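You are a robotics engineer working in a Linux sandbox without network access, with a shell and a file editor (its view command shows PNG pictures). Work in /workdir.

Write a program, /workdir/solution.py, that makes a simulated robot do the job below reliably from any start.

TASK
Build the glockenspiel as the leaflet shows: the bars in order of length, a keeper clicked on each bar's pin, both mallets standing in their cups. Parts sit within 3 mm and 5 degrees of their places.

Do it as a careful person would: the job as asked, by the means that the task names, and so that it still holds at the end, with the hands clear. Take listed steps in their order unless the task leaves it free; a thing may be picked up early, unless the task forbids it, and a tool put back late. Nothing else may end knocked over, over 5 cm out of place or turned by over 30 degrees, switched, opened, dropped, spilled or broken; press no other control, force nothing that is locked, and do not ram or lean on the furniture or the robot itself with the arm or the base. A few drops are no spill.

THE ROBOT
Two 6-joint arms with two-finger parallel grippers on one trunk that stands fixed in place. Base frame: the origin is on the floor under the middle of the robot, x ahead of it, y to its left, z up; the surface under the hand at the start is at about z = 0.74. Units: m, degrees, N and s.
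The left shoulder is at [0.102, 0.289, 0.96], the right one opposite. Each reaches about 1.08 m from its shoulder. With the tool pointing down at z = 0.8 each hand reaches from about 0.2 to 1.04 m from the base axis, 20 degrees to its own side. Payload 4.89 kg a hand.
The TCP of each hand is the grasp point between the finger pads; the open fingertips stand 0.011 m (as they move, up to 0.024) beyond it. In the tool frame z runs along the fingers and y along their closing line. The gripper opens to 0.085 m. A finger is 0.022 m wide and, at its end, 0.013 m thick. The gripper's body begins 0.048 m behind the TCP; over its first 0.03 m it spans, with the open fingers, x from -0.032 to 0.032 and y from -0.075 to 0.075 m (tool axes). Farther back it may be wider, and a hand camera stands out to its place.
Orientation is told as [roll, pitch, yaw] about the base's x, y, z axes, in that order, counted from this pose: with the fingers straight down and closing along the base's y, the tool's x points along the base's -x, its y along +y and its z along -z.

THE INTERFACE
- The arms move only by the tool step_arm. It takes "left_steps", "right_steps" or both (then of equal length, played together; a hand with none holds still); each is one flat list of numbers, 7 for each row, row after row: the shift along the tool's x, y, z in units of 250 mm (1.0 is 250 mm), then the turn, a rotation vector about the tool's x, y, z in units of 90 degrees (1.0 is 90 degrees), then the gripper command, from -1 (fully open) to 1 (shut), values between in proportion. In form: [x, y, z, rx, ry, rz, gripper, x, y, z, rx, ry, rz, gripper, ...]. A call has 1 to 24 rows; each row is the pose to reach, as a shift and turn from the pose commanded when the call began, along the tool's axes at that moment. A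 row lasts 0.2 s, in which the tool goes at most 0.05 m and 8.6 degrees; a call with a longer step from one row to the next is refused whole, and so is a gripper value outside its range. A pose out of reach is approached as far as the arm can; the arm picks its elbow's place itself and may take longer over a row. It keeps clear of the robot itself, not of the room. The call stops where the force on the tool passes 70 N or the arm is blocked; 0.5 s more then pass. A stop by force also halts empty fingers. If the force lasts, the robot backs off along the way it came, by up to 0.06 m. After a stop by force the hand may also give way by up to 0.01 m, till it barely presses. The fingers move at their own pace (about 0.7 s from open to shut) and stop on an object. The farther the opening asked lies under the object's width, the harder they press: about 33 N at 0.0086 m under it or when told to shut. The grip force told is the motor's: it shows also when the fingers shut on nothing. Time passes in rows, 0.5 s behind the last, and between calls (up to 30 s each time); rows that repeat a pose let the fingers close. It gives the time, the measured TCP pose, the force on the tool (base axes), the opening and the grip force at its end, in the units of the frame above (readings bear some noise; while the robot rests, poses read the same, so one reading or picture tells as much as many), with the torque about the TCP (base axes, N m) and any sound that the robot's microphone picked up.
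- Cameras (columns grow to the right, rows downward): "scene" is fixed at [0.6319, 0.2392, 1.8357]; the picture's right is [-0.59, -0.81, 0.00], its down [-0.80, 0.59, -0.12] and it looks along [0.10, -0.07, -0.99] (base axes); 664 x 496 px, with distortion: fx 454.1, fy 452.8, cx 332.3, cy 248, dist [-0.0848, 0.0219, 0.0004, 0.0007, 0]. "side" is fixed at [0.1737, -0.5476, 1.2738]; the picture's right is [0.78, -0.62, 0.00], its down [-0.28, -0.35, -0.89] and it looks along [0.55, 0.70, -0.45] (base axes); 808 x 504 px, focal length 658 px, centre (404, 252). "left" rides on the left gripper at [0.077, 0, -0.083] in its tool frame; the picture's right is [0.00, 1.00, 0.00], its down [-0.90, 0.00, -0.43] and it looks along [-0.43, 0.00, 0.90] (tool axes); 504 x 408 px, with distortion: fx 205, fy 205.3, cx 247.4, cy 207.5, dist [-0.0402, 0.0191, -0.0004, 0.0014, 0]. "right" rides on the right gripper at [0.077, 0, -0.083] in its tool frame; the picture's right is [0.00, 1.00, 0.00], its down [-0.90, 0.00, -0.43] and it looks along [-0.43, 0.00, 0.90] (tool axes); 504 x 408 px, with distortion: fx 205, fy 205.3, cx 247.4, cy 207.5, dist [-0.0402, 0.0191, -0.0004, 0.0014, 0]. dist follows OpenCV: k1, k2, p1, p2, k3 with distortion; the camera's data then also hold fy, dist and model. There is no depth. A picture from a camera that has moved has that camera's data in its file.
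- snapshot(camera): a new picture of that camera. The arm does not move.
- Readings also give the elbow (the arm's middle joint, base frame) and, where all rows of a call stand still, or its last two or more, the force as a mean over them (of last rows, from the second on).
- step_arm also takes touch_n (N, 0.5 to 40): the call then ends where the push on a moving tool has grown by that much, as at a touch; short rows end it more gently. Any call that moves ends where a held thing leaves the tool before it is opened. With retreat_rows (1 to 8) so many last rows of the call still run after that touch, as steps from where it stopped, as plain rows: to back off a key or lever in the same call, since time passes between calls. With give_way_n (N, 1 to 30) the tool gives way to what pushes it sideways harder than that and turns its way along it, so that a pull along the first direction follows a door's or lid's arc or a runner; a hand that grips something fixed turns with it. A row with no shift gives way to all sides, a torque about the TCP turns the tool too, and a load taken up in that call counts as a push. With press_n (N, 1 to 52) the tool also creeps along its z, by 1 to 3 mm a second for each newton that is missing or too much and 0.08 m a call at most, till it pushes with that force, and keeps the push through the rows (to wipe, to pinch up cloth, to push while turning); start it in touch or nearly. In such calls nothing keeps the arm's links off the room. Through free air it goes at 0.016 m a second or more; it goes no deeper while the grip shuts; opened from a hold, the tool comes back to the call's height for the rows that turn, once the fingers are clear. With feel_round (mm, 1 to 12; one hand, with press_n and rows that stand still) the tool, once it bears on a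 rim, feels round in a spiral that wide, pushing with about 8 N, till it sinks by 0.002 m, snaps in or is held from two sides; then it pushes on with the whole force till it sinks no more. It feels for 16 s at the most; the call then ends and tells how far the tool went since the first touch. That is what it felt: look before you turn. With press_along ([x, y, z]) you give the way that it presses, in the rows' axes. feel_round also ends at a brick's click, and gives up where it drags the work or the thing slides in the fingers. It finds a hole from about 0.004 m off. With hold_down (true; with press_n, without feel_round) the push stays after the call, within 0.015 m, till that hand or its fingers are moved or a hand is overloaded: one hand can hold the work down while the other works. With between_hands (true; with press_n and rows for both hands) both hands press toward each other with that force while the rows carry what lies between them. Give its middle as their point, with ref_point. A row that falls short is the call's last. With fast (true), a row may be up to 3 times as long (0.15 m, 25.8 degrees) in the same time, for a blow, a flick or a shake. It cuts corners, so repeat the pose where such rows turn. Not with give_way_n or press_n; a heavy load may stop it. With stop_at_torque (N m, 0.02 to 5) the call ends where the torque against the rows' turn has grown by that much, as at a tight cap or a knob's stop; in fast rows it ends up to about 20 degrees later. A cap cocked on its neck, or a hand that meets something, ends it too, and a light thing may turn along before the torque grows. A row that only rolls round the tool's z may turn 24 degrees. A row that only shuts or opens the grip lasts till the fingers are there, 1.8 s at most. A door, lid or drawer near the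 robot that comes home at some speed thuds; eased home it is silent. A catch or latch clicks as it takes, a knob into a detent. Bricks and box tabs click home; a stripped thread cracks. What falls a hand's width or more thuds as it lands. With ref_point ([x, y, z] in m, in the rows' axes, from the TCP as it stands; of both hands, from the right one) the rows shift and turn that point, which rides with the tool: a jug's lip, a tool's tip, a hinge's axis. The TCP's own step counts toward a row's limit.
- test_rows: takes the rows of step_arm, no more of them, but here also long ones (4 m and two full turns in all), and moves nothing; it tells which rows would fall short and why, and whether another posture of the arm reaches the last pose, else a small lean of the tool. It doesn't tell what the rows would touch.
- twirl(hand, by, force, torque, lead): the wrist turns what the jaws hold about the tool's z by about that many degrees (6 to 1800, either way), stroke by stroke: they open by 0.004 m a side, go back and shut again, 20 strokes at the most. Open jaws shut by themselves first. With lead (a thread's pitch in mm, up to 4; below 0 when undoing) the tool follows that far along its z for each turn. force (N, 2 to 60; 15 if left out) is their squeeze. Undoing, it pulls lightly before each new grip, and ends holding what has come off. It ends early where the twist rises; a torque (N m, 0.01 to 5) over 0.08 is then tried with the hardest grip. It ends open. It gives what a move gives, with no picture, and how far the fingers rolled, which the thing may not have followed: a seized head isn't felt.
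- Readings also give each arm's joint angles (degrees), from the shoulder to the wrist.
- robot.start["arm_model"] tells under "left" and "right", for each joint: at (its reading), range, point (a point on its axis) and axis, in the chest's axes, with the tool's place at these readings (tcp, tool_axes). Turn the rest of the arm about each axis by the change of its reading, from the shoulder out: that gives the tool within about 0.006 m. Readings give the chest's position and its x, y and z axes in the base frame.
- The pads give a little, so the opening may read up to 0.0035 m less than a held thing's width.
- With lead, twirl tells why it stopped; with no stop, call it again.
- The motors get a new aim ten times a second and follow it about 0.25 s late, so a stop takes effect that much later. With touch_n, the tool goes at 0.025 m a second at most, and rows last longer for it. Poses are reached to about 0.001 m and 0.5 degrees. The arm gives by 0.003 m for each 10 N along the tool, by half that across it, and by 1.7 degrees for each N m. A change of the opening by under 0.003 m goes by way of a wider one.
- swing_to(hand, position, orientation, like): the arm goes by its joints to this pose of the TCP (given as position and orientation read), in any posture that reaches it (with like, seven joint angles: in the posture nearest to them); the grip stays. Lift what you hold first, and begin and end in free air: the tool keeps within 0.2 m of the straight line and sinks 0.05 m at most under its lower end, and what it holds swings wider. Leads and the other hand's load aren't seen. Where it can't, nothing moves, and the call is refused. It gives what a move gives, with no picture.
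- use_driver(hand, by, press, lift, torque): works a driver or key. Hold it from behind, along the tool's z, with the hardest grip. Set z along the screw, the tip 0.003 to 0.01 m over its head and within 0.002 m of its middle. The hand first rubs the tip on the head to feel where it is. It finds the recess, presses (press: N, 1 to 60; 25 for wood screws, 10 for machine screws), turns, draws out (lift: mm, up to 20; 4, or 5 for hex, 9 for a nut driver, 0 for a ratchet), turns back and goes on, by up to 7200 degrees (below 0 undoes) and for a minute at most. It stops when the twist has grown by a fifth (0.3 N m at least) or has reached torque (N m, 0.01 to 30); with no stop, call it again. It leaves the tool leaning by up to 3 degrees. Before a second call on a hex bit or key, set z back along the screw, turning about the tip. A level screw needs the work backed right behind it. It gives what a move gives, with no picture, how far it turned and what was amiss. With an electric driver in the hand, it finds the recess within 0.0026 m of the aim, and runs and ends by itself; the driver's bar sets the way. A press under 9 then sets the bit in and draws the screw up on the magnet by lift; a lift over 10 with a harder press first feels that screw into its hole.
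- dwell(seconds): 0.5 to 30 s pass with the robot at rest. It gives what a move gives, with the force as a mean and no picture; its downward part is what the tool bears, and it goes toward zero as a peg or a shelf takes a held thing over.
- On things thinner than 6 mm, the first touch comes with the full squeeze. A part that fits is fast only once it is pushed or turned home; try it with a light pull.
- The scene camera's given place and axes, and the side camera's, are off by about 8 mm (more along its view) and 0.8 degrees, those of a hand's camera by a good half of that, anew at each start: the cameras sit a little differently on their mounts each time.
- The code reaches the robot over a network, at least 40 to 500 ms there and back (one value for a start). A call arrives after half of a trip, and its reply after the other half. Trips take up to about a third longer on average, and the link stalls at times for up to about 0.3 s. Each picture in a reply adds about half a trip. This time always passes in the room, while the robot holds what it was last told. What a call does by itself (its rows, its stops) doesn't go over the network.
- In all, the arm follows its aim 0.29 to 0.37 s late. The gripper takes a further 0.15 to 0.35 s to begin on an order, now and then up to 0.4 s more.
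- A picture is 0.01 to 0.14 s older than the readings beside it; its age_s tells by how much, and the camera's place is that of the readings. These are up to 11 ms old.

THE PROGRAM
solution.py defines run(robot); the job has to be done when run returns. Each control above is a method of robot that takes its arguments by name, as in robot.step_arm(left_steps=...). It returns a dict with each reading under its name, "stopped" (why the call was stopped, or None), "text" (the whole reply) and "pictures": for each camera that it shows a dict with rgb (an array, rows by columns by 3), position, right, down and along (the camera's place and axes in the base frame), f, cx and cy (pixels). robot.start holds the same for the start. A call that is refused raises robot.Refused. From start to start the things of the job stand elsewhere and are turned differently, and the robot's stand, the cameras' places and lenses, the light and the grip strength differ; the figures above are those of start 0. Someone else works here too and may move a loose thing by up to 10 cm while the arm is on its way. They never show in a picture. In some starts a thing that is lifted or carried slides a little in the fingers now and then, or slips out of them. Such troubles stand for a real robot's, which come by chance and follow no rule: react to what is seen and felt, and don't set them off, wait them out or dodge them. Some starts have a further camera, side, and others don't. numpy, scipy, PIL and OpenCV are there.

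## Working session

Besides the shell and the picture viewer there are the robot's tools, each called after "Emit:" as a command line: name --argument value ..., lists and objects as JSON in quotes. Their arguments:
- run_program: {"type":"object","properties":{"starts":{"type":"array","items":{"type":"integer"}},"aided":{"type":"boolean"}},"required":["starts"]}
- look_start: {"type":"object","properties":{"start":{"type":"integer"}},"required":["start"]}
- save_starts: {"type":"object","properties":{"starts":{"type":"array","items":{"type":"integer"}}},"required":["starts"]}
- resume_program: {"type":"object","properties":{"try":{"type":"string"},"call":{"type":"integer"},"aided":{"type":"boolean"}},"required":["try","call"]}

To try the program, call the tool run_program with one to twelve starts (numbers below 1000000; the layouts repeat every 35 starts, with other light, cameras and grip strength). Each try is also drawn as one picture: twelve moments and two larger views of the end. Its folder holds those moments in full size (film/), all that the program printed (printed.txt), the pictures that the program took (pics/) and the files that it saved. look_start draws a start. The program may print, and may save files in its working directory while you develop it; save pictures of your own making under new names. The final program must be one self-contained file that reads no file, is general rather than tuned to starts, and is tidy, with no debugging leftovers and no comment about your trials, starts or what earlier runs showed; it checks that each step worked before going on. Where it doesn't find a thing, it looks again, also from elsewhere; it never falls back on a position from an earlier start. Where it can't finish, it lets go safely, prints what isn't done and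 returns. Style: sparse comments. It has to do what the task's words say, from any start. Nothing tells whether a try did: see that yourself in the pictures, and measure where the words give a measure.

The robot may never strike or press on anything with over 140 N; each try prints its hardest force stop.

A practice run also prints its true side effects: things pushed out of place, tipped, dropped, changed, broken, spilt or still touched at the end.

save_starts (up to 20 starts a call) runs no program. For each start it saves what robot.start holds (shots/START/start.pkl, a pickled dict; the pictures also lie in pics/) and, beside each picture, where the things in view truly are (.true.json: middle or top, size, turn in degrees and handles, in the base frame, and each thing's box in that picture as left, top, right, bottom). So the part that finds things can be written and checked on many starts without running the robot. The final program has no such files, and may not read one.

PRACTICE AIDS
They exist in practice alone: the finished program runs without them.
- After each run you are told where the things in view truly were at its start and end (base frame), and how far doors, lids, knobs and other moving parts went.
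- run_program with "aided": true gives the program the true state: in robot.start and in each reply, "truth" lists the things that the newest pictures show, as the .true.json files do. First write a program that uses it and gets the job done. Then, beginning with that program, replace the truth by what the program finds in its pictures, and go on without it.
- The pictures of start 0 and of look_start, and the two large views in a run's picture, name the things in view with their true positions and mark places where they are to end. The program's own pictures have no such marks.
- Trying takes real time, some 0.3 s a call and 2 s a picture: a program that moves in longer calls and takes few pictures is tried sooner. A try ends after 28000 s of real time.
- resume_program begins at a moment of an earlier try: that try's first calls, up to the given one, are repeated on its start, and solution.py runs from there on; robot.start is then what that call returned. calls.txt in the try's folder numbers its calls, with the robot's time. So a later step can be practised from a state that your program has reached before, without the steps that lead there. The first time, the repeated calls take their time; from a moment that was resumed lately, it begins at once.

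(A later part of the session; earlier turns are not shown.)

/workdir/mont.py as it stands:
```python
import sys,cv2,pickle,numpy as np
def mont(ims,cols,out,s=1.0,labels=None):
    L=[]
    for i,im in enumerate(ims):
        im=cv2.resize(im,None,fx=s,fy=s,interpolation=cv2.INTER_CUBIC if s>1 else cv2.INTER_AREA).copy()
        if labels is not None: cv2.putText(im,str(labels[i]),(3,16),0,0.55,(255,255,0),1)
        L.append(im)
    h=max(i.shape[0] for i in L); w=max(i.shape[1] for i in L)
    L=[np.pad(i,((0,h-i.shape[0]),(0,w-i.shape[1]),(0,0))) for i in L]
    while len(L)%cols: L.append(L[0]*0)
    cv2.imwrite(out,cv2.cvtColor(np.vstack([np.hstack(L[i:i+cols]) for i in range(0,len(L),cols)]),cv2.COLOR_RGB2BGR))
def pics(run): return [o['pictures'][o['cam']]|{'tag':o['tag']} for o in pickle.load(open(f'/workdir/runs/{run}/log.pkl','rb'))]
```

```bash
cd /workdir && ls && wc -l src/*.py && cat mk.sh dev_tail.py ed.py dv.py
```

```text
__pycache__
cal0.py
crop.py
dev_tail.py
dev_util.py
dims.py
dv.py
e1.py
e2.py
e3.py
e4.py
e5.py
e5h.py
e6.py
e7.py
e8.py
e9.py
ed.py
explib.py
geo.py
mk.sh
mont.py
my
pics
runs
shots
solution.py
src
st.py
start0
t.py
t1.py
t2.py
t3.py
t4.py
t5.py
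t6.py
t7.py
t8.py
tab.py
  112 src/a_base.py
  128 src/b_arm.py
  101 src/c_view.py
  235 src/d_fit.py
   80 src/d_search.py
  153 src/e_parts.py
  247 src/f_find.py
  123 src/g_hand.py
  119 src/h_plan.py
  332 src/i_job.py
 1630 total
#!/bin/bash
cd /workdir; cat src/[a-z]_*.py dev_tail.py $1 > solution.py; python3 -m py_compile solution.py


# ---- development only
import pickle, traceback, builtins
np.set_printoptions(suppress=True, precision=2, linewidth=200)
Pose.__repr__ = lambda P: f"<{(P.p*1e3).round(1)} {Rotation.from_matrix(P.R if P.R[2,2]>0 else P.R@DOWNWARD).as_euler('ZYX',degrees=True).round(1)}>"
LOG, LINES, CLOCK = [], [], [0, 0]
def _fmt(w):
    if isinstance(w, (float, np.floating)): return f"{w:.4g}"
    if isinstance(w, (list, tuple)): return "[" + " ".join(map(_fmt, w)) + "]"
    return str(w)
def note(*words):
    LINES.append(f"c{CLOCK[1]} t{CLOCK[0]:.0f} v{len(LOG)} " + " ".join(map(_fmt, words)))
def print(*words):
    note("PRINT", *words); builtins.print(f"c{CLOCK[1]}", *words)
class Spy:
    def __init__(self, robot): self.robot, self.start = robot, robot.start
    def __getattr__(self, name):
        def call(**k):
            CLOCK[1] += 1
            r = getattr(self.robot, name)(**k); CLOCK[0] = r.get("t", CLOCK[0]); self.last = r
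            if r.get("stopped") and "touch_n" not in k: note("STOP", r["stopped"][:150])
            for l in r["text"].splitlines():
                if l.startswith("heard"): note(l)
            return r
        return call
_look = Hand.look
def look(self):
    v = _look(self); r = self.robot.last; p = dict(r["pictures"][self.name])
    p["rgb"] = cv2.imencode(".png", np.asarray(p["rgb"], np.uint8))[1]
    LOG.append(dict(cam=self.name, picture=p, tool=(self.pose.p, self.pose.R, self.width), mount=(self.mount.p, self.mount.R), grey=self.grey, truth=r.get("truth"),
                    room=[(t.name, t.pose and (t.pose.p, t.pose.R), getattr(t, "tilt", None), t.fitted) for t in self.room.things()],
                    hold=self.load and (self.load.name, self.hold.p, self.hold.R)))
    return v
Hand.look = look
_run = run
def run(robot):
    try: _run(Spy(robot))
    except Exception: builtins.print(traceback.format_exc()[-900:])
    pickle.dump(LOG, open("log.pkl", "wb")); open("notes.txt", "w").write("\n".join(LINES) + "\n")
def sub(f,a,b):
    f='/workdir/src/'+[x for x in __import__('os').listdir('/workdir/src') if x.startswith(f)][0]
    s=open(f).read(); assert s.count(a)==1,(f,s.count(a),a); open(f,'w').write(s.replace(a,b))
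def cut(f,a,b,new):
    """replace from a up to (not including) b"""
    f='/workdir/src/'+[x for x in __import__('os').listdir('/workdir/src') if x.startswith(f)][0]
    s=open(f).read(); assert s.count(a)==1,(f,s.count(a),a); i=s.index(a); j=s.index(b,i+1) if b else len(s); open(f,'w').write(s[:i]+new+s[j:])
import pickle,sys,glob,time
for f in sorted(glob.glob('/workdir/src/[a-z]_*.py')): exec(compile(open(f).read(),f,'exec'))
from mont import mont
np.set_printoptions(suppress=True,precision=4,linewidth=170)
def load(run): return pickle.load(open(f'/workdir/runs/{run}/log.pkl','rb'))
def ps(P): return f"{(P.p*1e3).round(1)} yaw {P.yaw:.2f} tilt {P.tilt:.1f}"
def views(L,cam,mount=Pose(),grey=None):
    V=[]
    for o in L:
        if o['cam']!=cam: continue
        v=View(o['pictures'][cam],mount,tool=Pose(*o['tool'][:2]),fingers=finger_boxes(o['tool'][2])); v.tag=o['tag']; V.append(v)
    g=mat_grey(V[:4]) if grey is None else grey
    for v in V: v.grey=np.float32(g)
    return V
def orth(v,O,ex,ey,nx,ny,res):
    a,b=np.meshgrid((np.arange(nx)-nx//2)*res,(np.arange(ny)-ny//2)*res)
    P=np.array(O)+a[...,None]*np.array(ex)+b[...,None]*np.array(ey)
    uv=v.project(P).astype(np.float32)
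    return np.clip(cv2.remap(v.rgb,uv,None,cv2.INTER_CUBIC),0,255).astype(np.uint8)
def draw(v,items,s=3,box=None,hiding=(),gamma=0.8):
    im=cv2.resize(np.clip(255*(v.rgb/255)**gamma,0,255).astype(np.uint8),None,fx=s,fy=s,interpolation=cv2.INTER_CUBIC)
    for shape,pose in items:
        m=Match(v,shape,pose,2,hiding)
        for p,e,w in zip(v.project(pose(m.points)),m.offset,m.weight):
            c=(0,255,0) if abs(e)<0.7 and w>0.3 else (255,0,255)
            cv2.circle(im,tuple(int(round(a)) for a in (p+0.5)*s-0.5),1,c,-1)
    if box is not None: im=im[max(0,int(box[1]*s)):int(box[3]*s),max(0,int(box[0]*s)):int(box[2]*s)]
    return im
S12=[0,1,3,8,10,16,18,27,28,32,33,34]
def cviews(s,cam):
    p,R,g=pickle.load(open('/workdir/my/M12.pkl','rb'))[s,cam]; return views(load(f'011_start{s}'),cam,Pose(p,R),g)
SLIDE=LYING
Pose.__repr__ = lambda P: f"<{(P.p*1e3).round(1)} {Rotation.from_matrix(P.R if P.R[2,2]>0 else P.R@DOWNWARD).as_euler('ZYX',degrees=True).round(1)}>"
def rpath(n,s=None): return sorted(glob.glob(f'/workdir/runs/{n:03d}_start{"*" if s is None else s}'))[0]
_L={}
def rlog(n,s=None):
    if (n,s) not in _L: _L[n,s]=pickle.load(open(rpath(n,s)+'/log.pkl','rb'))
    return _L[n,s]
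def V(n,s,i):
    """i as in the notes: the picture just taken is v{i}"""
    L=rlog(n,s); o=L[i-1]; last=[e for e in L if e['cam']==o['cam']][-1]
    p=dict(o['picture']); p['rgb']=cv2.imdecode(p['rgb'],1)
    v=View(p,Pose(*last['mount']),last['grey'],Pose(*o['tool'][:2]),finger_boxes(o['tool'][2])); v.log=o; return v
def room_at(n,s,i):
    r=Room(); o=rlog(n,s)[i-1]['room']
    for t,(name,P,tilt,fitted) in zip(r.things(),o):
        t.pose=P and Pose(*P); t.fitted=fitted
    for name,P,tilt,fitted in o[16:]:
        k=Keeper(tilt,P and Pose(*P)); k.fitted=fitted; r.keepers.append(k)
    return r
def crop(v,p,half=22,s=5,gamma=0.6,gain=1.0):
    u=v.project(np.array(p,float)); im=cv2.getRectSubPix(v.rgb,(2*half,2*half),tuple(map(float,u)))
    return cv2.resize(np.uint8(np.clip(255*(gain*im/255)**gamma,0,255)),None,fx=s,fy=s,interpolation=cv2.INTER_CUBIC)
def img(v,gamma=0.85): return np.uint8(np.clip(255*(v.rgb/255)**gamma,0,255))
```

```bash
cd /workdir && cat src/a_*.py src/b_*.py src/c_*.py
```

```text
"""Builds the glockenspiel: two rails, eight bars, eight keepers, two mallets."""
import itertools

import cv2
import numpy as np
from scipy.optimize import least_squares
from scipy.spatial.transform import Rotation

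MM = 0.001
UP = np.array([0.0, 0.0, 1.0])
DOWNWARD = np.diag([-1.0, 1.0, -1.0])


class Trouble(Exception):
    """A step did not work."""


# ---------------------------------------------------------------- geometry

def unit(v):
    v = np.asarray(v, float)
    return v / np.maximum(np.linalg.norm(v, axis=-1, keepdims=True), 1e-12)


def dist(a, b=0.0):
    return float(np.linalg.norm(np.subtract(a, b)))


def rot(vector):
    return cv2.Rodrigues(np.array(vector, float))[0]


def rotvec(R):
    return Rotation.from_matrix(R).as_rotvec()


def about(axis, degrees):
    return rot(unit(axis) * np.radians(degrees))


def between(a, b):
    """Rotation vector of the shortest turn from direction a to direction b."""
    a, b = unit(a), unit(b)
    c = np.cross(a, b)
    if dist(c) < 1e-9 and a @ b < 0:
        return np.pi * unit(np.cross(a, [0.6, 0.8, 0.0]))
    return unit(c) * np.arctan2(dist(c), a @ b)


def angle(a, b):
    return float(np.degrees(np.arccos(np.clip(unit(a) @ unit(b), -1, 1))))


def wrap(degrees, period=360.0):
    return (degrees + period / 2) % period - period / 2


def bearing(v):
    return float(np.degrees(np.arctan2(v[1], v[0])))


class Pose:
    def __init__(self, p=(0, 0, 0), R=np.eye(3)):
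        self.p, self.R = np.array(p, float), np.array(R, float)

    def __matmul__(self, other):
        return Pose(self.R @ other.p + self.p, self.R @ other.R)

    def __call__(self, points):
        return np.asarray(points, float) @ self.R.T + self.p

    def inv(self):
        return Pose(-self.R.T @ self.p, self.R.T)

    def shifted(self, by):
        return Pose(self.p + by, self.R)

    def raised(self, by):
        return self.shifted(UP * by)

    def at_height(self, z):
        return self.raised(z - self.p[2])

    def nudged(self, x):
        """Shifted by x[:3] and turned by x[3:] in its own axes."""
        return self @ Pose(x[:3], rot(x[3:6]))

    def turn_to(self, other):
        return float(np.degrees(dist(rotvec(self.R.T @ other.R))))

    @property
    def yaw(self):
        return bearing(self.R[:, 0])

    @property
    def tilt(self):
        return angle(self.R[:, 2], UP)


def flat(x, y, z, yaw=0.0):
    return Pose([x, y, z], about(UP, yaw))


def tool_axes(yaw=0.0, pitch=0.0, roll=0.0):
    """Fingers down, turned by yaw; a positive pitch lifts the camera, a negative one lowers it."""
    return about(UP, yaw) @ about([0, 1, 0], pitch) @ about([1, 0, 0], roll) @ DOWNWARD


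def same(a, b, shift=0.5 * MM, turn=0.5):
    return dist(a.p, b.p) < shift and a.turn_to(b) < turn


# ---------------------------------------------------------------- arms

class Kinematics:
    JOINTS = [0, 1, 3, 4, 5, 6]

    def __init__(self, model, chest):
        pick = lambda key: np.array(model[key], float)[self.JOINTS]
        self.zero, self.limits = pick("at"), pick("range")
        self.points, self.axes = chest(pick("point")), unit(pick("axis")) @ chest.R.T
        axes = np.array(model["tool_axes"], float).T
        self.tool = chest @ Pose(model["tcp"], Rotation.from_matrix(axes).as_matrix())

    def forward(self, q):
        T, points, axes = Pose(), [], []
        for turn, point, axis in zip(np.radians(q - self.zero), self.points, self.axes):
            points.append(T(point))
            axes.append(T.R @ axis)
            R = rot(axis * turn)
            T = T @ Pose(point - R @ point, R)
        return T @ self.tool, np.array(points), np.array(axes)

    def solve(self, goal, elbow=9.0):
        """Joint angles for a pose with the elbow up, or None."""
        q = self.zero.copy()
        out = goal.p - 0.24 * goal.R[:, 2] - self.points[0]
        if dist(out) > 0.94:
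            return None
        swing = wrap(bearing(out) - bearing(self.tool.p - self.points[0]))
        q[0] += swing * self.axes[0, 2]
        for step in range(40):
            T, points, axes = self.forward(q)
            if step == 0:
                spin = rotvec(T.R.T @ rot(between(goal.R[:, 2], T.R[:, 2])) @ goal.R)[2]
                q[5] += np.degrees(spin) * np.sign(axes[5] @ T.R[:, 2])
                continue
            error = np.r_[goal.p - T.p, 0.3 * rotvec(goal.R @ T.R.T)]
            if dist(error) < 3e-4:
                q[5] = wrap(q[5])
                inside = (q > self.limits[:, 0] + 4).all() and (q < self.limits[:, 1] - 4).all()
                return q if inside and q[2] > elbow and 20 < q[4] < 160 else None
            J = np.vstack([np.cross(axes, T.p - points).T, 0.3 * axes.T])
            change = np.degrees(J.T @ np.linalg.solve(J @ J.T + 2e-5 * np.eye(6), error))
            q += change * min(1.0, 25.0 / np.abs(change).max())
            q[2] = max(q[2], 3.0)
        return None


class Arm:
    FULL = 0.085

    def __init__(self, robot, name):
        self.robot, self.name = robot, name
        start = robot.start
        chest = Pose(start["chest position"], np.array(start["chest axes"], float).T)
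        self.kin = Kinematics(start["arm_model"][name], chest)
        self.side = 1 if name == "left" else -1
        self.bias = np.zeros(3)
        self.note(start)
        self.aim = self.pose
        self.opening = self.FULL if self.width > 0.08 else self.width

    def note(self, reply):
        read = lambda key: reply[f"{self.name}_{key}"]
        R = Rotation.from_euler("xyz", read("orientation"), degrees=True).as_matrix() @ DOWNWARD
        self.pose = Pose(read("position") + self.bias, R)
        self.force = np.array(read("force"), float)
        self.width, self.squeeze = read("gripper_width"), read("finger_force")
        self.joints = np.array(read("joint angles"), float)[Kinematics.JOINTS]
        self.stopped, self.text = reply["stopped"], reply["text"]

    def reaches(self, pose, elbow=9.0):
        return self.kin.solve(pose, elbow) is not None

    def _heading(self, pose, q):
        """Lean and yaw of the tool, the yaw unwrapped as the wrist has to turn."""
        lean = between(-UP, pose.R[:, 2])
        yaw = bearing((rot(lean).T @ pose.R @ DOWNWARD)[:, 0])
        wrist = self.side * (q[5] - q[0])
        return np.r_[lean, np.radians(wrist + wrap(yaw - wrist))]

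    def path(self, stops, speed=0.2, turning=38.0):
        """The rows from the commanded pose through the stops, slowing down at the end."""
        rows, here = [], self.aim
        heading = self._heading(here, self.joints)
        for stop in stops:
            q = self.kin.solve(stop, 4)
            if q is None:
                raise Trouble(f"the {self.name} hand does not reach {stop.p.round(3)}")
            goal = self._heading(stop, q)
            turn = np.degrees(dist(goal[:3], heading[:3]) + abs(goal[3] - heading[3]))
            n = int(np.ceil(5 * max(dist(stop.p, here.p) / speed, turn / turning, 0.01)))
            shares = list(np.arange(1, n + 1) / n)
            if stop is stops[-1] and (dist(stop.p, here.p) / n > 8 * MM or turn / n > 2):
                shares[-1:] = [1 - 0.35 / n, 1 - 0.08 / n, 1.0]
            for s in shares:
                h = heading + s * (goal - heading)
                rows.append(Pose(here.p + s * (stop.p - here.p), rot(h[:3]) @ rot(UP * h[3]) @ DOWNWARD))
            here, heading = stop, goal
        return rows

    def play(self, rows, **options):
        """Runs the rows; False if the call ended early."""
        grip = float(np.clip(1 - 2 * self.opening / self.FULL, -1, 1))
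        while rows:
            part, rows, steps = rows[:24], rows[24:], []
            for row in part:
                change = self.aim.inv() @ row
                steps += [*(change.p / 0.25), *(rotvec(change.R) / (np.pi / 2)), grip]
            self.note(self.robot.step_arm(**{f"{self.name}_steps": [float(s) for s in steps]}, **options))
            self.aim = part[-1]
            if self.stopped or "out of reach" in self.text or "press_n" in options:
                self.aim = self.pose
                return False
        # The commanded pose is not told; in free air the readings scatter about it.
        off = self.aim.inv() @ self.pose
        if dist(self.force) < 3:
            share = 1.0 if dist(off.p) > 5 * MM else 0.25
            self.aim = self.aim.nudged(share * np.r_[off.p, rotvec(off.R)])
        return True

    def move(self, *stops, speed=0.2, turning=38.0, **options):
        return self.play(self.path(stops, speed, turning), **options)

    def grip(self, opening):
        self.opening = opening
        self.play([self.aim])


# ---------------------------------------------------------------- pictures

# Hue, its tolerance, range of saturation, range of brightness; all relative to the grey mat.
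COLOURS = {
    "red": (0, 6, 0.28, 2, 0.5, 9), "orange": (22, 7, 0.3, 2, 1.15, 9), "yellow": (48, 6, 0.4, 2, 0.7, 9),
    "green": (122, 16, 0.16, 2, 0.35, 9), "teal": (182, 12, 0.25, 2, 0.5, 9), "blue": (228, 12, 0.25, 2, 0.45, 9),
    "purple": (280, 14, 0.2, 2, 0.45, 9), "white": (0, 180, -1, 0.13, 1.35, 9), "grey": (0, 180, -1, 0.07, 0.55, 9),
    "pale": (0, 180, -1, 0.17, 0.5, 9), "black": (0, 180, -1, 0.2, 0.01, 0.48), "brown": (18, 6, 0.2, 0.56, 0.3, 1.05),
    "wood": (33, 6, 0.22, 0.52, 0.5, 9), "straw": (45, 5, 0.33, 0.6, 0.7, 9),
}


def within(x, low, high, soft):
    return np.exp(-(np.maximum(np.maximum(low - x, x - high), 0) / soft) ** 2)


class View:
    """One picture; `mount` corrects the camera's given pose."""

    def __init__(self, picture, mount=Pose(), grey=(150, 150, 150), tool=None, fingers=()):
        self.rgb = np.asarray(picture["rgb"], np.float32)
        axes = np.column_stack([picture["right"], picture["down"], picture["along"]])
        self.given = Pose(picture["position"], Rotation.from_matrix(axes).as_matrix())
        self.focal = np.array([picture["f"], picture.get("fy", picture["f"])], float)
        self.centre = np.array([picture["cx"], picture["cy"]], float)
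        self.lens = np.array(picture.get("dist", np.zeros(5)), float)
        self.size = np.array(self.rgb.shape[1::-1])
        self.tool, self.fingers = tool, fingers
        self.adjust(mount, grey)

    def adjust(self, mount, grey):
        self.mount, self.grey, self.maps = mount, np.array(grey, np.float32), {}
        blind = np.zeros(self.rgb.shape[:2], np.uint8)
        for box in self.fingers:
            hull = cv2.convexHull(np.round(self.project(self.tool(box.corners()))).astype(np.int32))
            cv2.fillConvexPoly(blind, hull, 1)
        self.blind = cv2.dilate(blind, np.ones((5, 5), np.uint8))

    @property
    def pose(self):
        return self.given @ self.mount

    def pixels(self, local):
        z = np.maximum(local[..., 2], 1e-4)
        x, y = np.clip(local[..., 0] / z, -2, 2), np.clip(local[..., 1] / z, -2, 2)
        k1, k2, p1, p2, k3 = self.lens
        r2 = x * x + y * y
        g = 1 + r2 * (k1 + r2 * (k2 + r2 * k3))
        bent = [x * g + 2 * p1 * x * y + p2 * (r2 + 2 * x * x), y * g + p1 * (r2 + 2 * y * y) + 2 * p2 * x * y]
        return np.stack(bent, -1) * self.focal + self.centre

    def project(self, points):
        return self.pixels(self.pose.inv()(points))

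    def rays(self, pixels):
        K = np.array([[self.focal[0], 0, self.centre[0]], [0, self.focal[1], self.centre[1]], [0, 0, 1]])
        xy = cv2.undistortPoints(np.array(pixels, float).reshape(-1, 1, 2), K, self.lens)[:, 0]
        return unit(np.c_[xy, np.ones(len(xy))] @ self.pose.R.T)

    def on_plane(self, pixels, z):
        rays, eye = self.rays(pixels), self.pose.p
        return eye + rays * ((z - eye[2]) / np.minimum(rays[:, 2], -1e-3))[:, None]

    def colours(self, pixels, image=None):
        image = self.rgb if image is None else image
        xy = np.asarray(pixels, np.float32).reshape(-1, 2)
        padded = np.resize(xy, (len(xy) // 512 + 1, 512, 2))
        out = cv2.remap(image, padded, None, cv2.INTER_LINEAR, borderMode=cv2.BORDER_REPLICATE)
        return out.reshape(-1, *image.shape[2:])[:len(xy)].reshape(np.shape(pixels)[:-1] + image.shape[2:])

    def shows(self, pixels, margin=3):
        inside = ((pixels > margin) & (pixels < self.size - 1 - margin)).all(-1)
        i = np.clip(np.round(pixels), 0, self.size - 1).astype(int)
        return inside & (self.blind[i[..., 1], i[..., 0]] == 0)

    def likeness(self, colour):
        """Per pixel: how well it has that colour, and whether it shows the room at all."""
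        if colour not in self.maps:
            r, g, b = cv2.split(cv2.GaussianBlur(self.rgb, (0, 0), 0.7) / self.grey)
            u, v, bright = r - (g + b) / 2, 0.866 * (g - b), np.maximum(np.maximum(r, g), b) + 0.01
            hue, off, dull, vivid, dark, light = COLOURS[colour]
            like = within(wrap(np.degrees(np.arctan2(v, u)) - hue), -off, off, 5)
            like *= within(np.hypot(u, v) / bright, dull, vivid, 0.07)
            like *= within(np.log(bright), np.log(dark), np.log(light), 0.2)
            seen = np.pad(self.blind[1:-1, 1:-1] == 0, 1)
            self.maps[colour] = np.dstack([like * seen, seen]).astype(np.float32)
        return self.maps[colour]


def mat_grey(views):
    """The commonest dull colour on the table."""
    floor = np.mgrid[0.55:0.95:0.005, -0.35:0.45:0.005, MAT_Z:MAT_Z + 0.001].reshape(3, -1).T
    colours = np.vstack([v.colours(px[v.shows(px)]) for v in views for px in [v.project(floor)]]) + 1
    tint = np.log(colours[:, [0, 2]] / colours[:, [1]])
    dull = (np.abs(tint[:, 0] - tint[:, 1]) < 0.33) & (np.abs(tint).max(1) < 0.22) & (colours[:, 1] > 60)
    tint, colours = tint[dull], colours[dull]
    trials = tint[::len(tint) // 200 + 1]
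    near = np.linalg.norm(trials[:, None] - tint, axis=2) < 0.025
    return np.median(colours[near[near.sum(1).argmax()]], axis=0)
```

```bash
cd /workdir && cat src/d_*.py
```

```text
# ---------------------------------------------------------------- fitting shapes to pictures

class Box:
    def __init__(self, low, high, pose=Pose(), scale=MM):
        self.low, self.high = np.minimum(low, high) * scale, np.maximum(low, high) * scale
        self.pose = pose

    def placed(self, pose):
        return Box(self.low, self.high, pose @ self.pose, 1.0)

    def corners(self):
        return self.pose(list(itertools.product(*zip(self.low, self.high))))

    def distance(self, point):
        local = self.pose.inv()(point)
        return np.linalg.norm(local - np.clip(local, self.low, self.high), axis=-1)

    def covers(self, points, margin=0.0):
        """Which points lie over or under the box."""
        local = self.pose.inv()(points)[..., :2]
        return ((local > self.low[:2] - margin) & (local < self.high[:2] + margin)).all(-1)

    def entry(self, eye, ways):
        """After how many lengths each way from the eye enters the box."""
        origin, ways = self.pose.inv()(eye), ways @ self.pose.R + 1e-9
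        a, b = (self.low - origin) / ways, (self.high - origin) / ways
        enter, leave = np.minimum(a, b).max(1), np.maximum(a, b).min(1)
        return np.where((enter < leave) & (leave > 0), enter, np.inf)

    def hides(self, eye, points):
        return self.entry(eye, points - eye) < 1 - MM / np.linalg.norm(points - eye, axis=1)


class Solids:
    """Many boxes, for clearance checks."""

    def __init__(self, boxes):
        self.middle = np.array([box.pose((box.low + box.high) / 2) for box in boxes])
        self.axes = np.array([box.pose.R.T for box in boxes])
        self.half = np.array([(box.high - box.low) / 2 for box in boxes])
        self.corners = np.vstack([box.corners() for box in boxes])

    def lowest(self, pose):
        return pose(self.corners)[:, 2].min()

    def gap(self, pose, other, far=0.04):
        """The least distance from these boxes, carried to a pose, to the other ones."""
        offset = other.middle - pose(self.middle)[:, None]
        rough = np.abs(np.einsum("jab,ijb->ija", other.axes, offset)) - other.half
        i, j = np.nonzero(rough.max(2) < np.linalg.norm(self.half, axis=1)[:, None] + far)
        A, B = self.axes[i] @ pose.R.T, other.axes[j]
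        tests = np.hstack([A, B, unit(np.cross(A[:, :, None], B[:, None]) + 1e-7).reshape(-1, 9, 3)])
        width = lambda axes, half: (np.abs(tests @ axes.transpose(0, 2, 1)) * half[:, None]).sum(2)
        apart = np.abs((tests * offset[i, j][:, None]).sum(2)) - width(A, self.half[i]) - width(B, other.half[j])
        return float(apart.max(1).min(initial=far))


class Shape:
    """Solids that hide things, and the edges of a part that a picture can show. Sizes in mm."""

    def __init__(self, dark=False):
        self.solids, self.edges, self.rounds, self.dark = [], [], [], dark

    def line(self, a, b, out, drop=0.0, n=None):
        """The edge of an upper face; `out` points away from the face, `drop` is the wall under it."""
        a, b = np.array(a, float), np.array(b, float)
        n = n or int(np.clip(dist(a, b) / 3, 4, 26))
        trim = 1.8 / dist(a, b)
        for s in np.linspace(trim, 1 - trim, n):
            self.edges.append([*(a + s * (b - a)) * MM, *unit(b - a), *out, drop * MM])
        return self

    def block(self, x0, x1, y0, y1, z0, z1, sides="xXyY"):
        self.solids.append(Box([x0, y0, z0], [x1, y1, z1]))
        lines = {"x": ([x0, y0, z1], [x0, y1, z1], [-1, 0, 0]), "X": ([x1, y0, z1], [x1, y1, z1], [1, 0, 0]),
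                 "y": ([x0, y0, z1], [x1, y0, z1], [0, -1, 0]), "Y": ([x0, y1, z1], [x1, y1, z1], [0, 1, 0])}
        for side in sides:
            self.line(*lines[side], drop=z1 - z0)
        return self

    def ring(self, x, y, z, radius, n=16):
        for t in np.arange(n) * 2 * np.pi / n:
            c, s = np.cos(t), np.sin(t)
            self.edges.append([(x + radius * c) * MM, (y + radius * s) * MM, z * MM, -s, c, 0, c, s, 0, 0])
        return self

    def rod(self, a, b, radius, n):
        """The two sides of a round rod."""
        a, b = np.array(a, float) * MM, np.array(b, float) * MM

        def outline(eye):
            axis, centres = unit(b - a), np.linspace(a, b, n)
            toward = (eye - a) - axis * ((eye - a) @ axis)
            k = min(radius * MM / dist(toward), 0.9)
            outs = [k * unit(toward) + s * np.sqrt(1 - k * k) * unit(np.cross(axis, toward)) for s in (1, -1)]
            return np.vstack([np.c_[centres + radius * MM * out, np.tile([*axis, *out, 0], (n, 1))] for out in outs])
        self.rounds.append(outline)
        return self

    def ball(self, centre, radius, toward=(0, 0, 1), spread=180, n=20):
        """The outline of a ball, within `spread` degrees of a direction."""
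        centre = np.array(centre, float) * MM

        def outline(eye):
            w = unit(eye - centre)
            u = unit(np.cross(w, np.cross(toward, w) + 1e-9))
            t = np.radians(spread) * ((np.arange(n) + 0.5) / n * 2 - 1)[:, None]
            radial, k = u * np.cos(t) + np.cross(w, u) * np.sin(t), radius * MM / dist(eye, centre)
            out = k * w + np.sqrt(1 - k * k) * radial
            return np.c_[centre + radius * MM * out, np.cross(w, radial), out, np.zeros(n)]
        self.rounds.append(outline)
        return self

    def hull(self, points, n):
        """The outline of the convex body round these points."""
        points = np.array(points, float) * MM
        middle = points.mean(0)

        def outline(eye):
            w = unit(middle - eye)
            u = unit(np.cross(w, [0.6, 0.8, 0.01]))
            rays = points - eye
            seen = rays @ np.c_[u, np.cross(w, u)] / (rays @ w)[:, None]
            order = cv2.convexHull(np.float32(1000 * seen), returnPoints=False)[:, 0]
            order = np.r_[order, order[0]]
            way = np.r_[0, np.cumsum(np.linalg.norm(np.diff(seen[order], axis=0), axis=1))]
            at = (np.arange(n) + 0.5) / n * way[-1]
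            k = np.searchsorted(way, at) - 1
            side = points[order[k + 1]] - points[order[k]]
            P = points[order[k]] + side * ((at - way[k]) / (way[k + 1] - way[k]))[:, None]
            out = unit(np.cross(side, P - eye))
            return np.c_[P, unit(side), out * np.sign((out * (P - middle)).sum(1))[:, None], np.zeros(n)]
        self.rounds.append(outline)
        return self

    def outline(self, eye):
        """Rows of point, tangent, outward direction and wall height."""
        return np.vstack([np.reshape(self.edges, (-1, 10))] + [make(eye) for make in self.rounds])


class Match:
    """Where one picture shows the edges of a shape that lies near a pose."""

    def __init__(self, view, shape, pose, reach, hiding=()):
        self.view = view
        local = view.pose.inv() @ pose
        eye = local.inv().p
        rows = shape.outline(eye)
        P, tangent, out, drop = rows[:, :3], rows[:, 3:6], rows[:, 6:9], rows[:, 9:]
        pixel = view.pixels(local(P))
        along = unit(view.pixels(local(P + 0.2 * MM * tangent)) - pixel)
        normal = along[:, ::-1] * [1, -1]
        normal *= np.sign(((view.pixels(local(P + 0.2 * MM * out)) - pixel) * normal).sum(1) + 1e-12)[:, None]
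        wall = ((view.pixels(local(P - drop * UP)) - pixel) * normal).sum(1)
        keep = view.shows(pixel) & (local(P)[:, 2] > 0.03) & ~((wall > 0.6) & (wall < 3.5))
        keep &= (drop[:, 0] == 0) | (unit(eye - P)[:, 2] > 0.2)
        for box in shape.solids:
            keep &= ~box.hides(eye, P)
        both = pose(np.vstack([P, P + 2 * MM * out]))
        for box in hiding:
            keep &= ~box.hides(view.pose.p, both).reshape(2, -1).any(0)
        self.index = np.flatnonzero(keep)
        self.points, self.normal, pixel, along = P[keep], normal[keep], pixel[keep], along[keep]
        self.offset, self.strength = self.search(pixel, along, reach, shape.dark)
        self.target = (pixel * self.normal).sum(1) + self.offset
        self.weight = np.clip(self.strength / 0.08, 0, 1) * (self.strength > 0.025)

    def search(self, pixel, along, reach, dark):
        if not len(pixel):
            return np.zeros(0), np.zeros(0)
        t = np.arange(-reach - 1.5, reach + 1.51, 0.5)
        line = pixel[:, None] + t[None, :, None] * self.normal[:, None]
        profile = sum(self.view.colours(line + s * along[:, None]) for s in (-0.8, 0, 0.8)) / 3
        step, t = profile[:, 3:] - profile[:, :-3], t[3:] - 0.75
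        mean = unit(profile[:, 3:] + profile[:, :-3] + 20)
        shade = (step * mean).sum(-1)
        change = np.sqrt(shade ** 2 + 4 * np.maximum((step ** 2).sum(-1) - shade ** 2, 0))
        if dark:
            change = np.maximum(shade, 0)
        peak = (change[:, 1:-1] >= change[:, :-2]) & (change[:, 1:-1] >= change[:, 2:])
        score = peak * np.sqrt(change[:, 1:-1]) * np.exp(-0.7 * (t[1:-1] / reach) ** 2)
        row, i = np.arange(len(pixel)), score.argmax(1) + 1
        a, b, c = change[row, i - 1], change[row, i], change[row, i + 1]
        shift = np.clip(0.25 * (c - a) / np.maximum(2 * b - a - c, 1e-6), -0.3, 0.3)
        level = np.linalg.norm(profile[row, i + 1], axis=-1) + 50
        return t[i] + shift, (b - 0.5 * change.min(1)) / level * peak[row, i - 1]

    def errors(self, pose, mount=None):
        camera = self.view.given @ (mount or self.view.mount)
        return (self.view.pixels((camera.inv() @ pose)(self.points)) * self.normal).sum(1) - self.target


def robust_solve(errors, weights, spread, scale, x=None):
    """Least squares without the outliers; x stays within about `spread` of zero. Gives x and its doubt."""
    free, doubt = np.flatnonzero(spread), np.zeros(len(spread))
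    x, prior = np.zeros(len(spread)) if x is None else x.copy(), 1 / spread[free] ** 2
    for i in range(4):
        e = errors(x)
        if i % 2 == 0:
            J = np.column_stack([(errors(x + 1e-5 * (np.arange(len(x)) == k)) - e) / 1e-5 for k in free])
        w = weights / (1 + (e / (scale * (2.0 if i == 0 else 1.0))) ** 2) ** 2
        H = J.T @ (J * w[:, None]) + np.diag(prior)
        x[free] -= np.linalg.solve(H, J.T @ (w * e) + prior * x[free])
    doubt[free] = np.sqrt(np.diag(np.linalg.inv(H)))
    return x, doubt


def freedom(x=0.0, y=0.0, z=0.0, rx=0.0, ry=0.0, rz=0.0):
    return np.r_[np.array([x, y, z]) * MM, np.radians([rx, ry, rz])]


LYING = freedom(x=10, y=10, rz=6)
LOOSE = freedom(10, 10, 10, 8, 8, 6)


class Fit:
    """The pose of a shape in some pictures, and the share of its edges that were found."""

    def __init__(self, shape, start, views, spread=LYING, reaches=(6, 3, 2, 1.5), hiding=(), pivot=None):
        pivot = pivot or start
        x, rest = np.zeros(6), pivot.inv() @ start
        for reach in reaches:
            matches = [Match(view, shape, pivot.nudged(x) @ rest, reach, hiding) for view in views]
            weights = np.concatenate([m.weight for m in matches])

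            def errors(step):
                pose = pivot.nudged(step) @ rest
                return np.concatenate([m.errors(pose) for m in matches])
            x, self.doubt = robust_solve(errors, weights, spread, 0.35 * reach, x)
        left = errors(x)
        self.pose, self.change, self.count = pivot.nudged(x) @ rest, x, len(left)
        self.share = float((weights * (np.abs(left) < 0.7)).sum() / (len(left) + 3))
        self.closeness = float((weights / (1 + (left / 0.4) ** 2)).sum() / (len(left) + 3))


# ---------------------------------------------------------------- searching pictures by colour

def grid(xs, ys, z):
    return np.array([[x, y, z] for x in xs for y in ys], float)


def border(x0, x1, y0, y1, z, nx, ny):
    """Points along the four sides of a rectangle."""
    xs, ys = np.linspace(x0, x1, nx + 2)[1:-1], np.linspace(y0, y1, ny + 2)[1:-1]
    return np.vstack([grid(xs, [y0, y1], z), grid([x0, x1], ys, z)])


class Pattern:
    """Groups of colour, weight and points (mm) at which a thing has, or must not have, that colour."""

    def __init__(self, *groups):
        self.groups = [(colour, weight, np.array(points, float) * MM) for colour, weight, points in groups]
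        self.random = np.random.default_rng(0)

    def scores(self, p, R, views):
        total = 0.0
        for colour, weight, points in self.groups:
            world = p[:, None] + points @ R.transpose(0, 2, 1)
            found, seen = np.moveaxis(sum(v.colours(v.project(world), v.likeness(colour)) for v in views), -1, 0)
            total = total + weight * ((found + 0.015) / (seen + 0.05)).mean(1)
        return total

    def score(self, pose, views):
        return float(self.scores(pose.p[None], pose.R[None], views)[0])

    def climb(self, poses, views, spread, rounds=14, tries=12):
        """Improves each pose by random steps; gives (score, pose), the best first."""
        p, R = np.array([pose.p for pose in poses]), np.array([pose.R for pose in poses])
        rows = np.arange(len(p))
        for size in np.geomspace(1.0, 0.1, rounds):
            x = self.random.normal(size=(len(p), tries, 6)) * spread * size
            x[:, 0] = 0
            moved = p[:, None] + x[..., :3] @ R.transpose(0, 2, 1)
            turned = R[:, None] @ Rotation.from_rotvec(x[..., 3:].reshape(-1, 3)).as_matrix().reshape(-1, tries, 3, 3)
            scores = self.scores(moved.reshape(-1, 3), turned.reshape(-1, 3, 3), views).reshape(-1, tries)
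            best = scores.argmax(1)
            p, R, top = moved[rows, best], turned[rows, best], scores[rows, best]
        return [(top[i], Pose(p[i], R[i])) for i in np.argsort(-top)]

    def best(self, p, R, views, spread, count=4):
        """The best few distinct poses that grow from these seeds."""
        seeds, result = np.argsort(-self.scores(p, R, views))[:40], []
        for score, pose in self.climb([Pose(p[i], R[i]) for i in seeds], views, spread):
            if all(dist(pose.p, other.p) > 0.015 or pose.turn_to(other) > 12 for _, other in result):
                result.append((score, pose))
        return result[:count]

    def around(self, views, guess, dx, dy, turn):
        """Searches near a pose."""
        x = self.random.uniform(-1, 1, (4000, 3)) * [dx, dy, np.radians(turn)]
        R = guess.R @ Rotation.from_rotvec(x[:, 2:] * UP).as_matrix()
        return self.best(guess(x * [1, 1, 0]), R, views, LYING)

    def search(self, views, region, heights, spread, lying=np.eye(3), taken=()):
        """Searches where a region shows the first colour, but not in the boxes that are taken."""
        colour, _, points = self.groups[0]
        points = points @ lying.T
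        spots = region.pose(self.random.uniform(region.low, region.high, (60000, 3)))
        spots[:, 2] = self.random.uniform(*heights, len(spots))
        found, seen = sum(v.colours(v.project(spots + UP * points[:, 2].mean()), v.likeness(colour)) for v in views).T
        chance = (found / (seen + 0.05)).astype(float) ** 2 + 1e-9
        for box in taken:
            chance[box.covers(spots, 4 * MM)] = 1e-12
        spots = self.random.choice(spots, 3000, p=chance / chance.sum())

        # Two spots on a long thing tell its direction.
        long = np.ptp(points, axis=0) * [1, 1, 0]
        ways = spots[self.random.integers(len(spots), size=(len(spots), 30))] - spots[:, None]
        way = ways[np.arange(len(spots)), np.abs(np.linalg.norm(ways, axis=2) - 0.45 * dist(long)).argmin(1)]
        yaw = np.arctan2(way[:, 1], way[:, 0]) - np.pi / 2 * (long[1] > long[0])
        yaw += np.pi * self.random.integers(2, size=len(yaw))
        yaw[::3] = self.random.uniform(-np.pi, np.pi, len(yaw[::3]))
        R = Rotation.from_rotvec(np.outer(yaw, UP)).as_matrix()
        p = spots - np.einsum("nij,nj->ni", R, self.random.choice(points, len(spots))) * [1, 1, 0]
        return self.best(p, R @ lying, views, spread)
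```

```bash
cd /workdir && cat src/e_*.py
```

```text
# ---------------------------------------------------------------- the hand and the kit (sizes in mm)

def fingertip(width):
    """How far the fingertips stand beyond the TCP."""
    return 0.011 + np.sqrt(0.0575 ** 2 - (width / 2 - 0.0055) ** 2) - 0.0439


def finger_boxes(width, opening=0.0):
    """The room that the fingers take while they go from `opening` to `width`."""
    inner, outer, t = width / 2 / MM, max(width, opening) / 2 / MM, fingertip(width) / MM
    boxes = [Box([-20, -42, -103], [20, 42, -48])]
    for s in (1, -1):
        boxes += [Box([-11, s * inner, t - 38], [11, s * (outer + 13), t]),
                  Box([-14, s * inner, t - 58], [14, s * (outer + 31), t - 40]),
                  Box([-18, s * min(inner, 20), -70], [18, s * (outer + 14), t - 40]),
                  Box([-17, s * 58, -92], [17, s * 77, -32])]
    return boxes


def hand_boxes(width, opening=0.0):
    return finger_boxes(width, opening) + [Box([-39, -39, -200], [39, 39, -100]), Box([-58, -19, -122], [-37, 19, -78]),
                                           Box([58, -19, -118], [102, 19, -68]), Box([-55, -55, -300], [55, 55, -200])]


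TABLE_Z, MAT_Z = 0.740, 0.752
NOTES = ["red", "orange", "yellow", "green", "teal", "blue", "purple", "white"]
BAR_LENGTH = 170 * 2 ** (-np.array([0, 2, 4, 5, 7, 9, 11, 12]) / 24)
BAR_HOLE = np.linspace(46.9, 33.2, 8)
PITCH = 33.06
PIN_Y = (3.5 - np.arange(8)) * PITCH
BAR_TOP, KEEPER_SEAT = 19.5, 28.0  # above the rails' undersides
RAIL_SEATS = [flat(40.05 * MM, 0, 30 * MM, -3.41), flat(-40.05 * MM, 0, 30 * MM, 3.41)]
CUPS = np.array([[30, -181, 36], [-30, -181, 36]]) * MM


class Part:
    """A thing's outline, colours and bulk, and where it was last seen."""

    def __init__(self, name, shape, pattern, bulk, height, turns=(0,)):
        self.name, self.shape, self.pattern, self.bulk = name, shape, pattern, shape.solids + bulk
        self.height, self.turns = height, turns
        self.colour = pattern and pattern.groups[0][0]
        self.pose, self.fitted, self.astray = None, False, False

    def boxes(self, pose=None):
        pose = pose or self.pose
        return [box.placed(pose) for box in self.bulk] if pose else []


def barrel(*rings):
    """Points on circles, given as place along x and radius."""
    t = np.linspace(0, 2 * np.pi, 40, endpoint=False)
    return np.vstack([np.c_[np.full(len(t), x), r * np.cos(t), r * np.sin(t)] for x, r in rings])


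def rim(x, y, z, corner):
    shape = Shape()
    for s in (1, -1):
        shape.line([s * x, corner - y, z], [s * x, y - corner, z], [s, 0, 0])
        shape.line([corner - x, s * y, z], [x - corner, s * y, z], [0, s, 0])
    return shape


def make_mat():
    pattern = Pattern(("grey", 1, border(-168, 168, -368, 368, 0, 6, 10)),
                      ("grey", -1, border(-187, 187, -387, 387, -6, 6, 10)))
    return Part("mat", rim(175, 375, 0, 4), pattern, [Box([-175, -375, -12], [175, 375, 0])], MAT_Z)


def make_basket():
    pattern = Pattern(("pale", 1, border(-222, 222, -142, 142, 53, 10, 5)),
                      ("pale", -1, border(-236, 236, -156, 156, 54, 10, 5)))
    bulk = [Box([-227, -147, 0], [227, 147, 57]), Box([-190, -110, 0], [190, 110, 75])]
    return Part("basket", rim(226, 146.5, 56, 35), pattern, bulk, TABLE_Z)


def make_leaflet():
    """A tent card; the origin is the middle of its front foot."""
    face = Pose(R=about([0, 1, 0], 24.5))
    shape = Shape().line([0, -210, 0], [0, 210, 0], [-1, 0, 0])
    for s in (1, -1):
        shape.line([0, s * 210, 0], face([0, s * 210, 120]), [0, s, 0])
    edge = lambda side, foot: face(np.vstack([grid([0], np.linspace(-195, 195, 10), foot)]
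                                             + [grid([0], [-side, side], z) for z in (15, 40, 70, 100)]))
    outside = np.vstack([grid([-9], np.linspace(-195, 195, 10), 0), edge(222, 0)[10:]])
    bulk = [Box([0, -211, 0], [60, 211, 300], face), Box([50, -211, 0], [250, 211, 100])]
    return Part("leaflet", shape, Pattern(("pale", 1, edge(202, 10)), ("pale", -1, outside)), bulk, TABLE_Z)


def make_frame():
    shape, bulk = Shape().block(-66, 66, -200, -162, 0, 8, "xXy"), [Box([-60, -140, 0], [60, 140, 5])]
    for s in (1, -1):
        shape.block(-65.9, 65.9, *sorted([s * 134.4, s * 161.8]), 0, 29.7)
        shape.block(*sorted([s * 58.2, s * 65.9]), -134, 134, 0, 26.4, "xX")
        shape.ring(s * 30, -181, 36, 12, 20).ring(s * 30, -181, 36, 8)
        shape.solids.append(Box([s * 30 - 9, -190, 0], [s * 30 + 9, -172, 35.5]))
        bulk.append(Box([s * 30 - 11, -192, 0], [s * 30 + 11, -170, 36]))
        bulk += [Box([-3, s * 144, 0], [3, s * 150, 10], seat) for seat in RAIL_SEATS]
    inside = np.vstack([grid([-60, 60], np.linspace(-150, 154, 8), 26), grid([-15, 15], [-150, 154], 30),
                        grid([-58, 0, 58], [-192], 8)])
    outside = np.vstack([grid([-76, 76], np.linspace(-180, 150, 8), 12), grid([-40, 0, 40], [-210, 174], 12)])
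    return Part("frame", shape, Pattern(("brown", 1, inside), ("brown", -1, outside)), bulk, MAT_Z, (0, 180))


def make_rail(colour):
    shape, bulk = Shape().block(-7.9, 7.9, -157.9, 157.9, 0, 11.7).block(-5.8, 5.8, -137.3, 137.3, 13, 13.01), []
    shape.ring(0, 147.3, 11.7, 3.6).ring(0, -147.3, 11.7, 3.6)
    pins, top = (PIN_Y, 29) if colour == "red" else ((np.arange(9) - 4) * PITCH, 21)
    for y in pins:
        shape.rod([0, y, 15], [0, y, top - 4], 2, top // 8)
        bulk.append(Box([-2, y - 2, 12], [2, y + 2, top]))
    along = np.linspace(-132, 132, 12)
    pattern = Pattern((colour, 1, grid([-2.5, 2.5], along, 13)), (colour, -0.7, grid([-11, 11], along[::2], 13)),
                      (colour, -0.3, grid([0], [-150, -142, 142, 150], 13)))
    return Part(colour + " rail", shape, pattern, bulk, MAT_Z)


def make_bar(i):
    """The origin is in the middle of the upper face, the hole toward +x."""
    half = BAR_LENGTH[i] / 2
    shape = Shape().block(0.15 - half, half - 0.15, -12.95, 12.95, -6, 0).ring(BAR_HOLE[i], 0, 0, 2.85)
    pattern = Pattern((NOTES[i], 1, grid(np.linspace(5 - half, half - 5, 7), [-9, 9], 0)),
                      (NOTES[i], -1, border(-half - 6, half + 6, -18, 18, 0, 5, 2)))
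    return Part(NOTES[i] + " bar", shape, pattern, [], MAT_Z + 15 * MM, (0, 180))


def make_mallet():
    """The origin is the end of the handle, +x toward the ball."""
    shape = Shape().hull(barrel((0, 4.2), (2, 5.9), (59.5, 5.9), (61.5, 4.2)), 56)
    shape.rod([88, 0, 0], [145, 0, 0], 3.4, 8).ball([190.6, 0, 0], 10.7, (1, 0, 0), 140)
    pattern = Pattern(("black", 0.6, grid(np.linspace(5, 57, 6), [-2.5, 2.5], 0)),
                      ("black", -0.6, border(-9, 72, -12, 12, 0, 4, 1)),
                      ("straw", 0.4, grid([186, 195], [-4, 4], 0)), ("straw", -0.4, border(174, 207, -17, 17, 0, 1, 1)))
    bulk = [Box([0, -6, -6], [62, 6, 6]), Box([62, -3.5, -3.5], [180, 3.5, 3.5]), Box([180, -10, -10], [202, 10, 10])]
    return Part("mallet", shape, pattern, bulk, MAT_Z + 15.5 * MM)


class Keeper(Part):
    """The origin is its middle; its closed end leans from +z toward +x by `tilt`."""
    POINTS = barrel((-6, 6.5), (4.4, 6.5), (6, 5))

    def __init__(self, tilt, pose):
        self.tries = 0
        self.rest(tilt, pose)

    def rest(self, tilt, pose):
        body = Pose(R=about([0, 1, 0], tilt - 90))
        self.tilt, self.axis, self.points = tilt, body.R[:, 0], body(self.POINTS) * MM
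        bulk = [Box([-6, -5.6, -5.6], [6, 5.6, 5.6], body)]
        super().__init__("keeper", Shape(dark=True).hull(self.points / MM, 32), None, bulk, -self.points[:, 2].min())
        self.pose = pose
```

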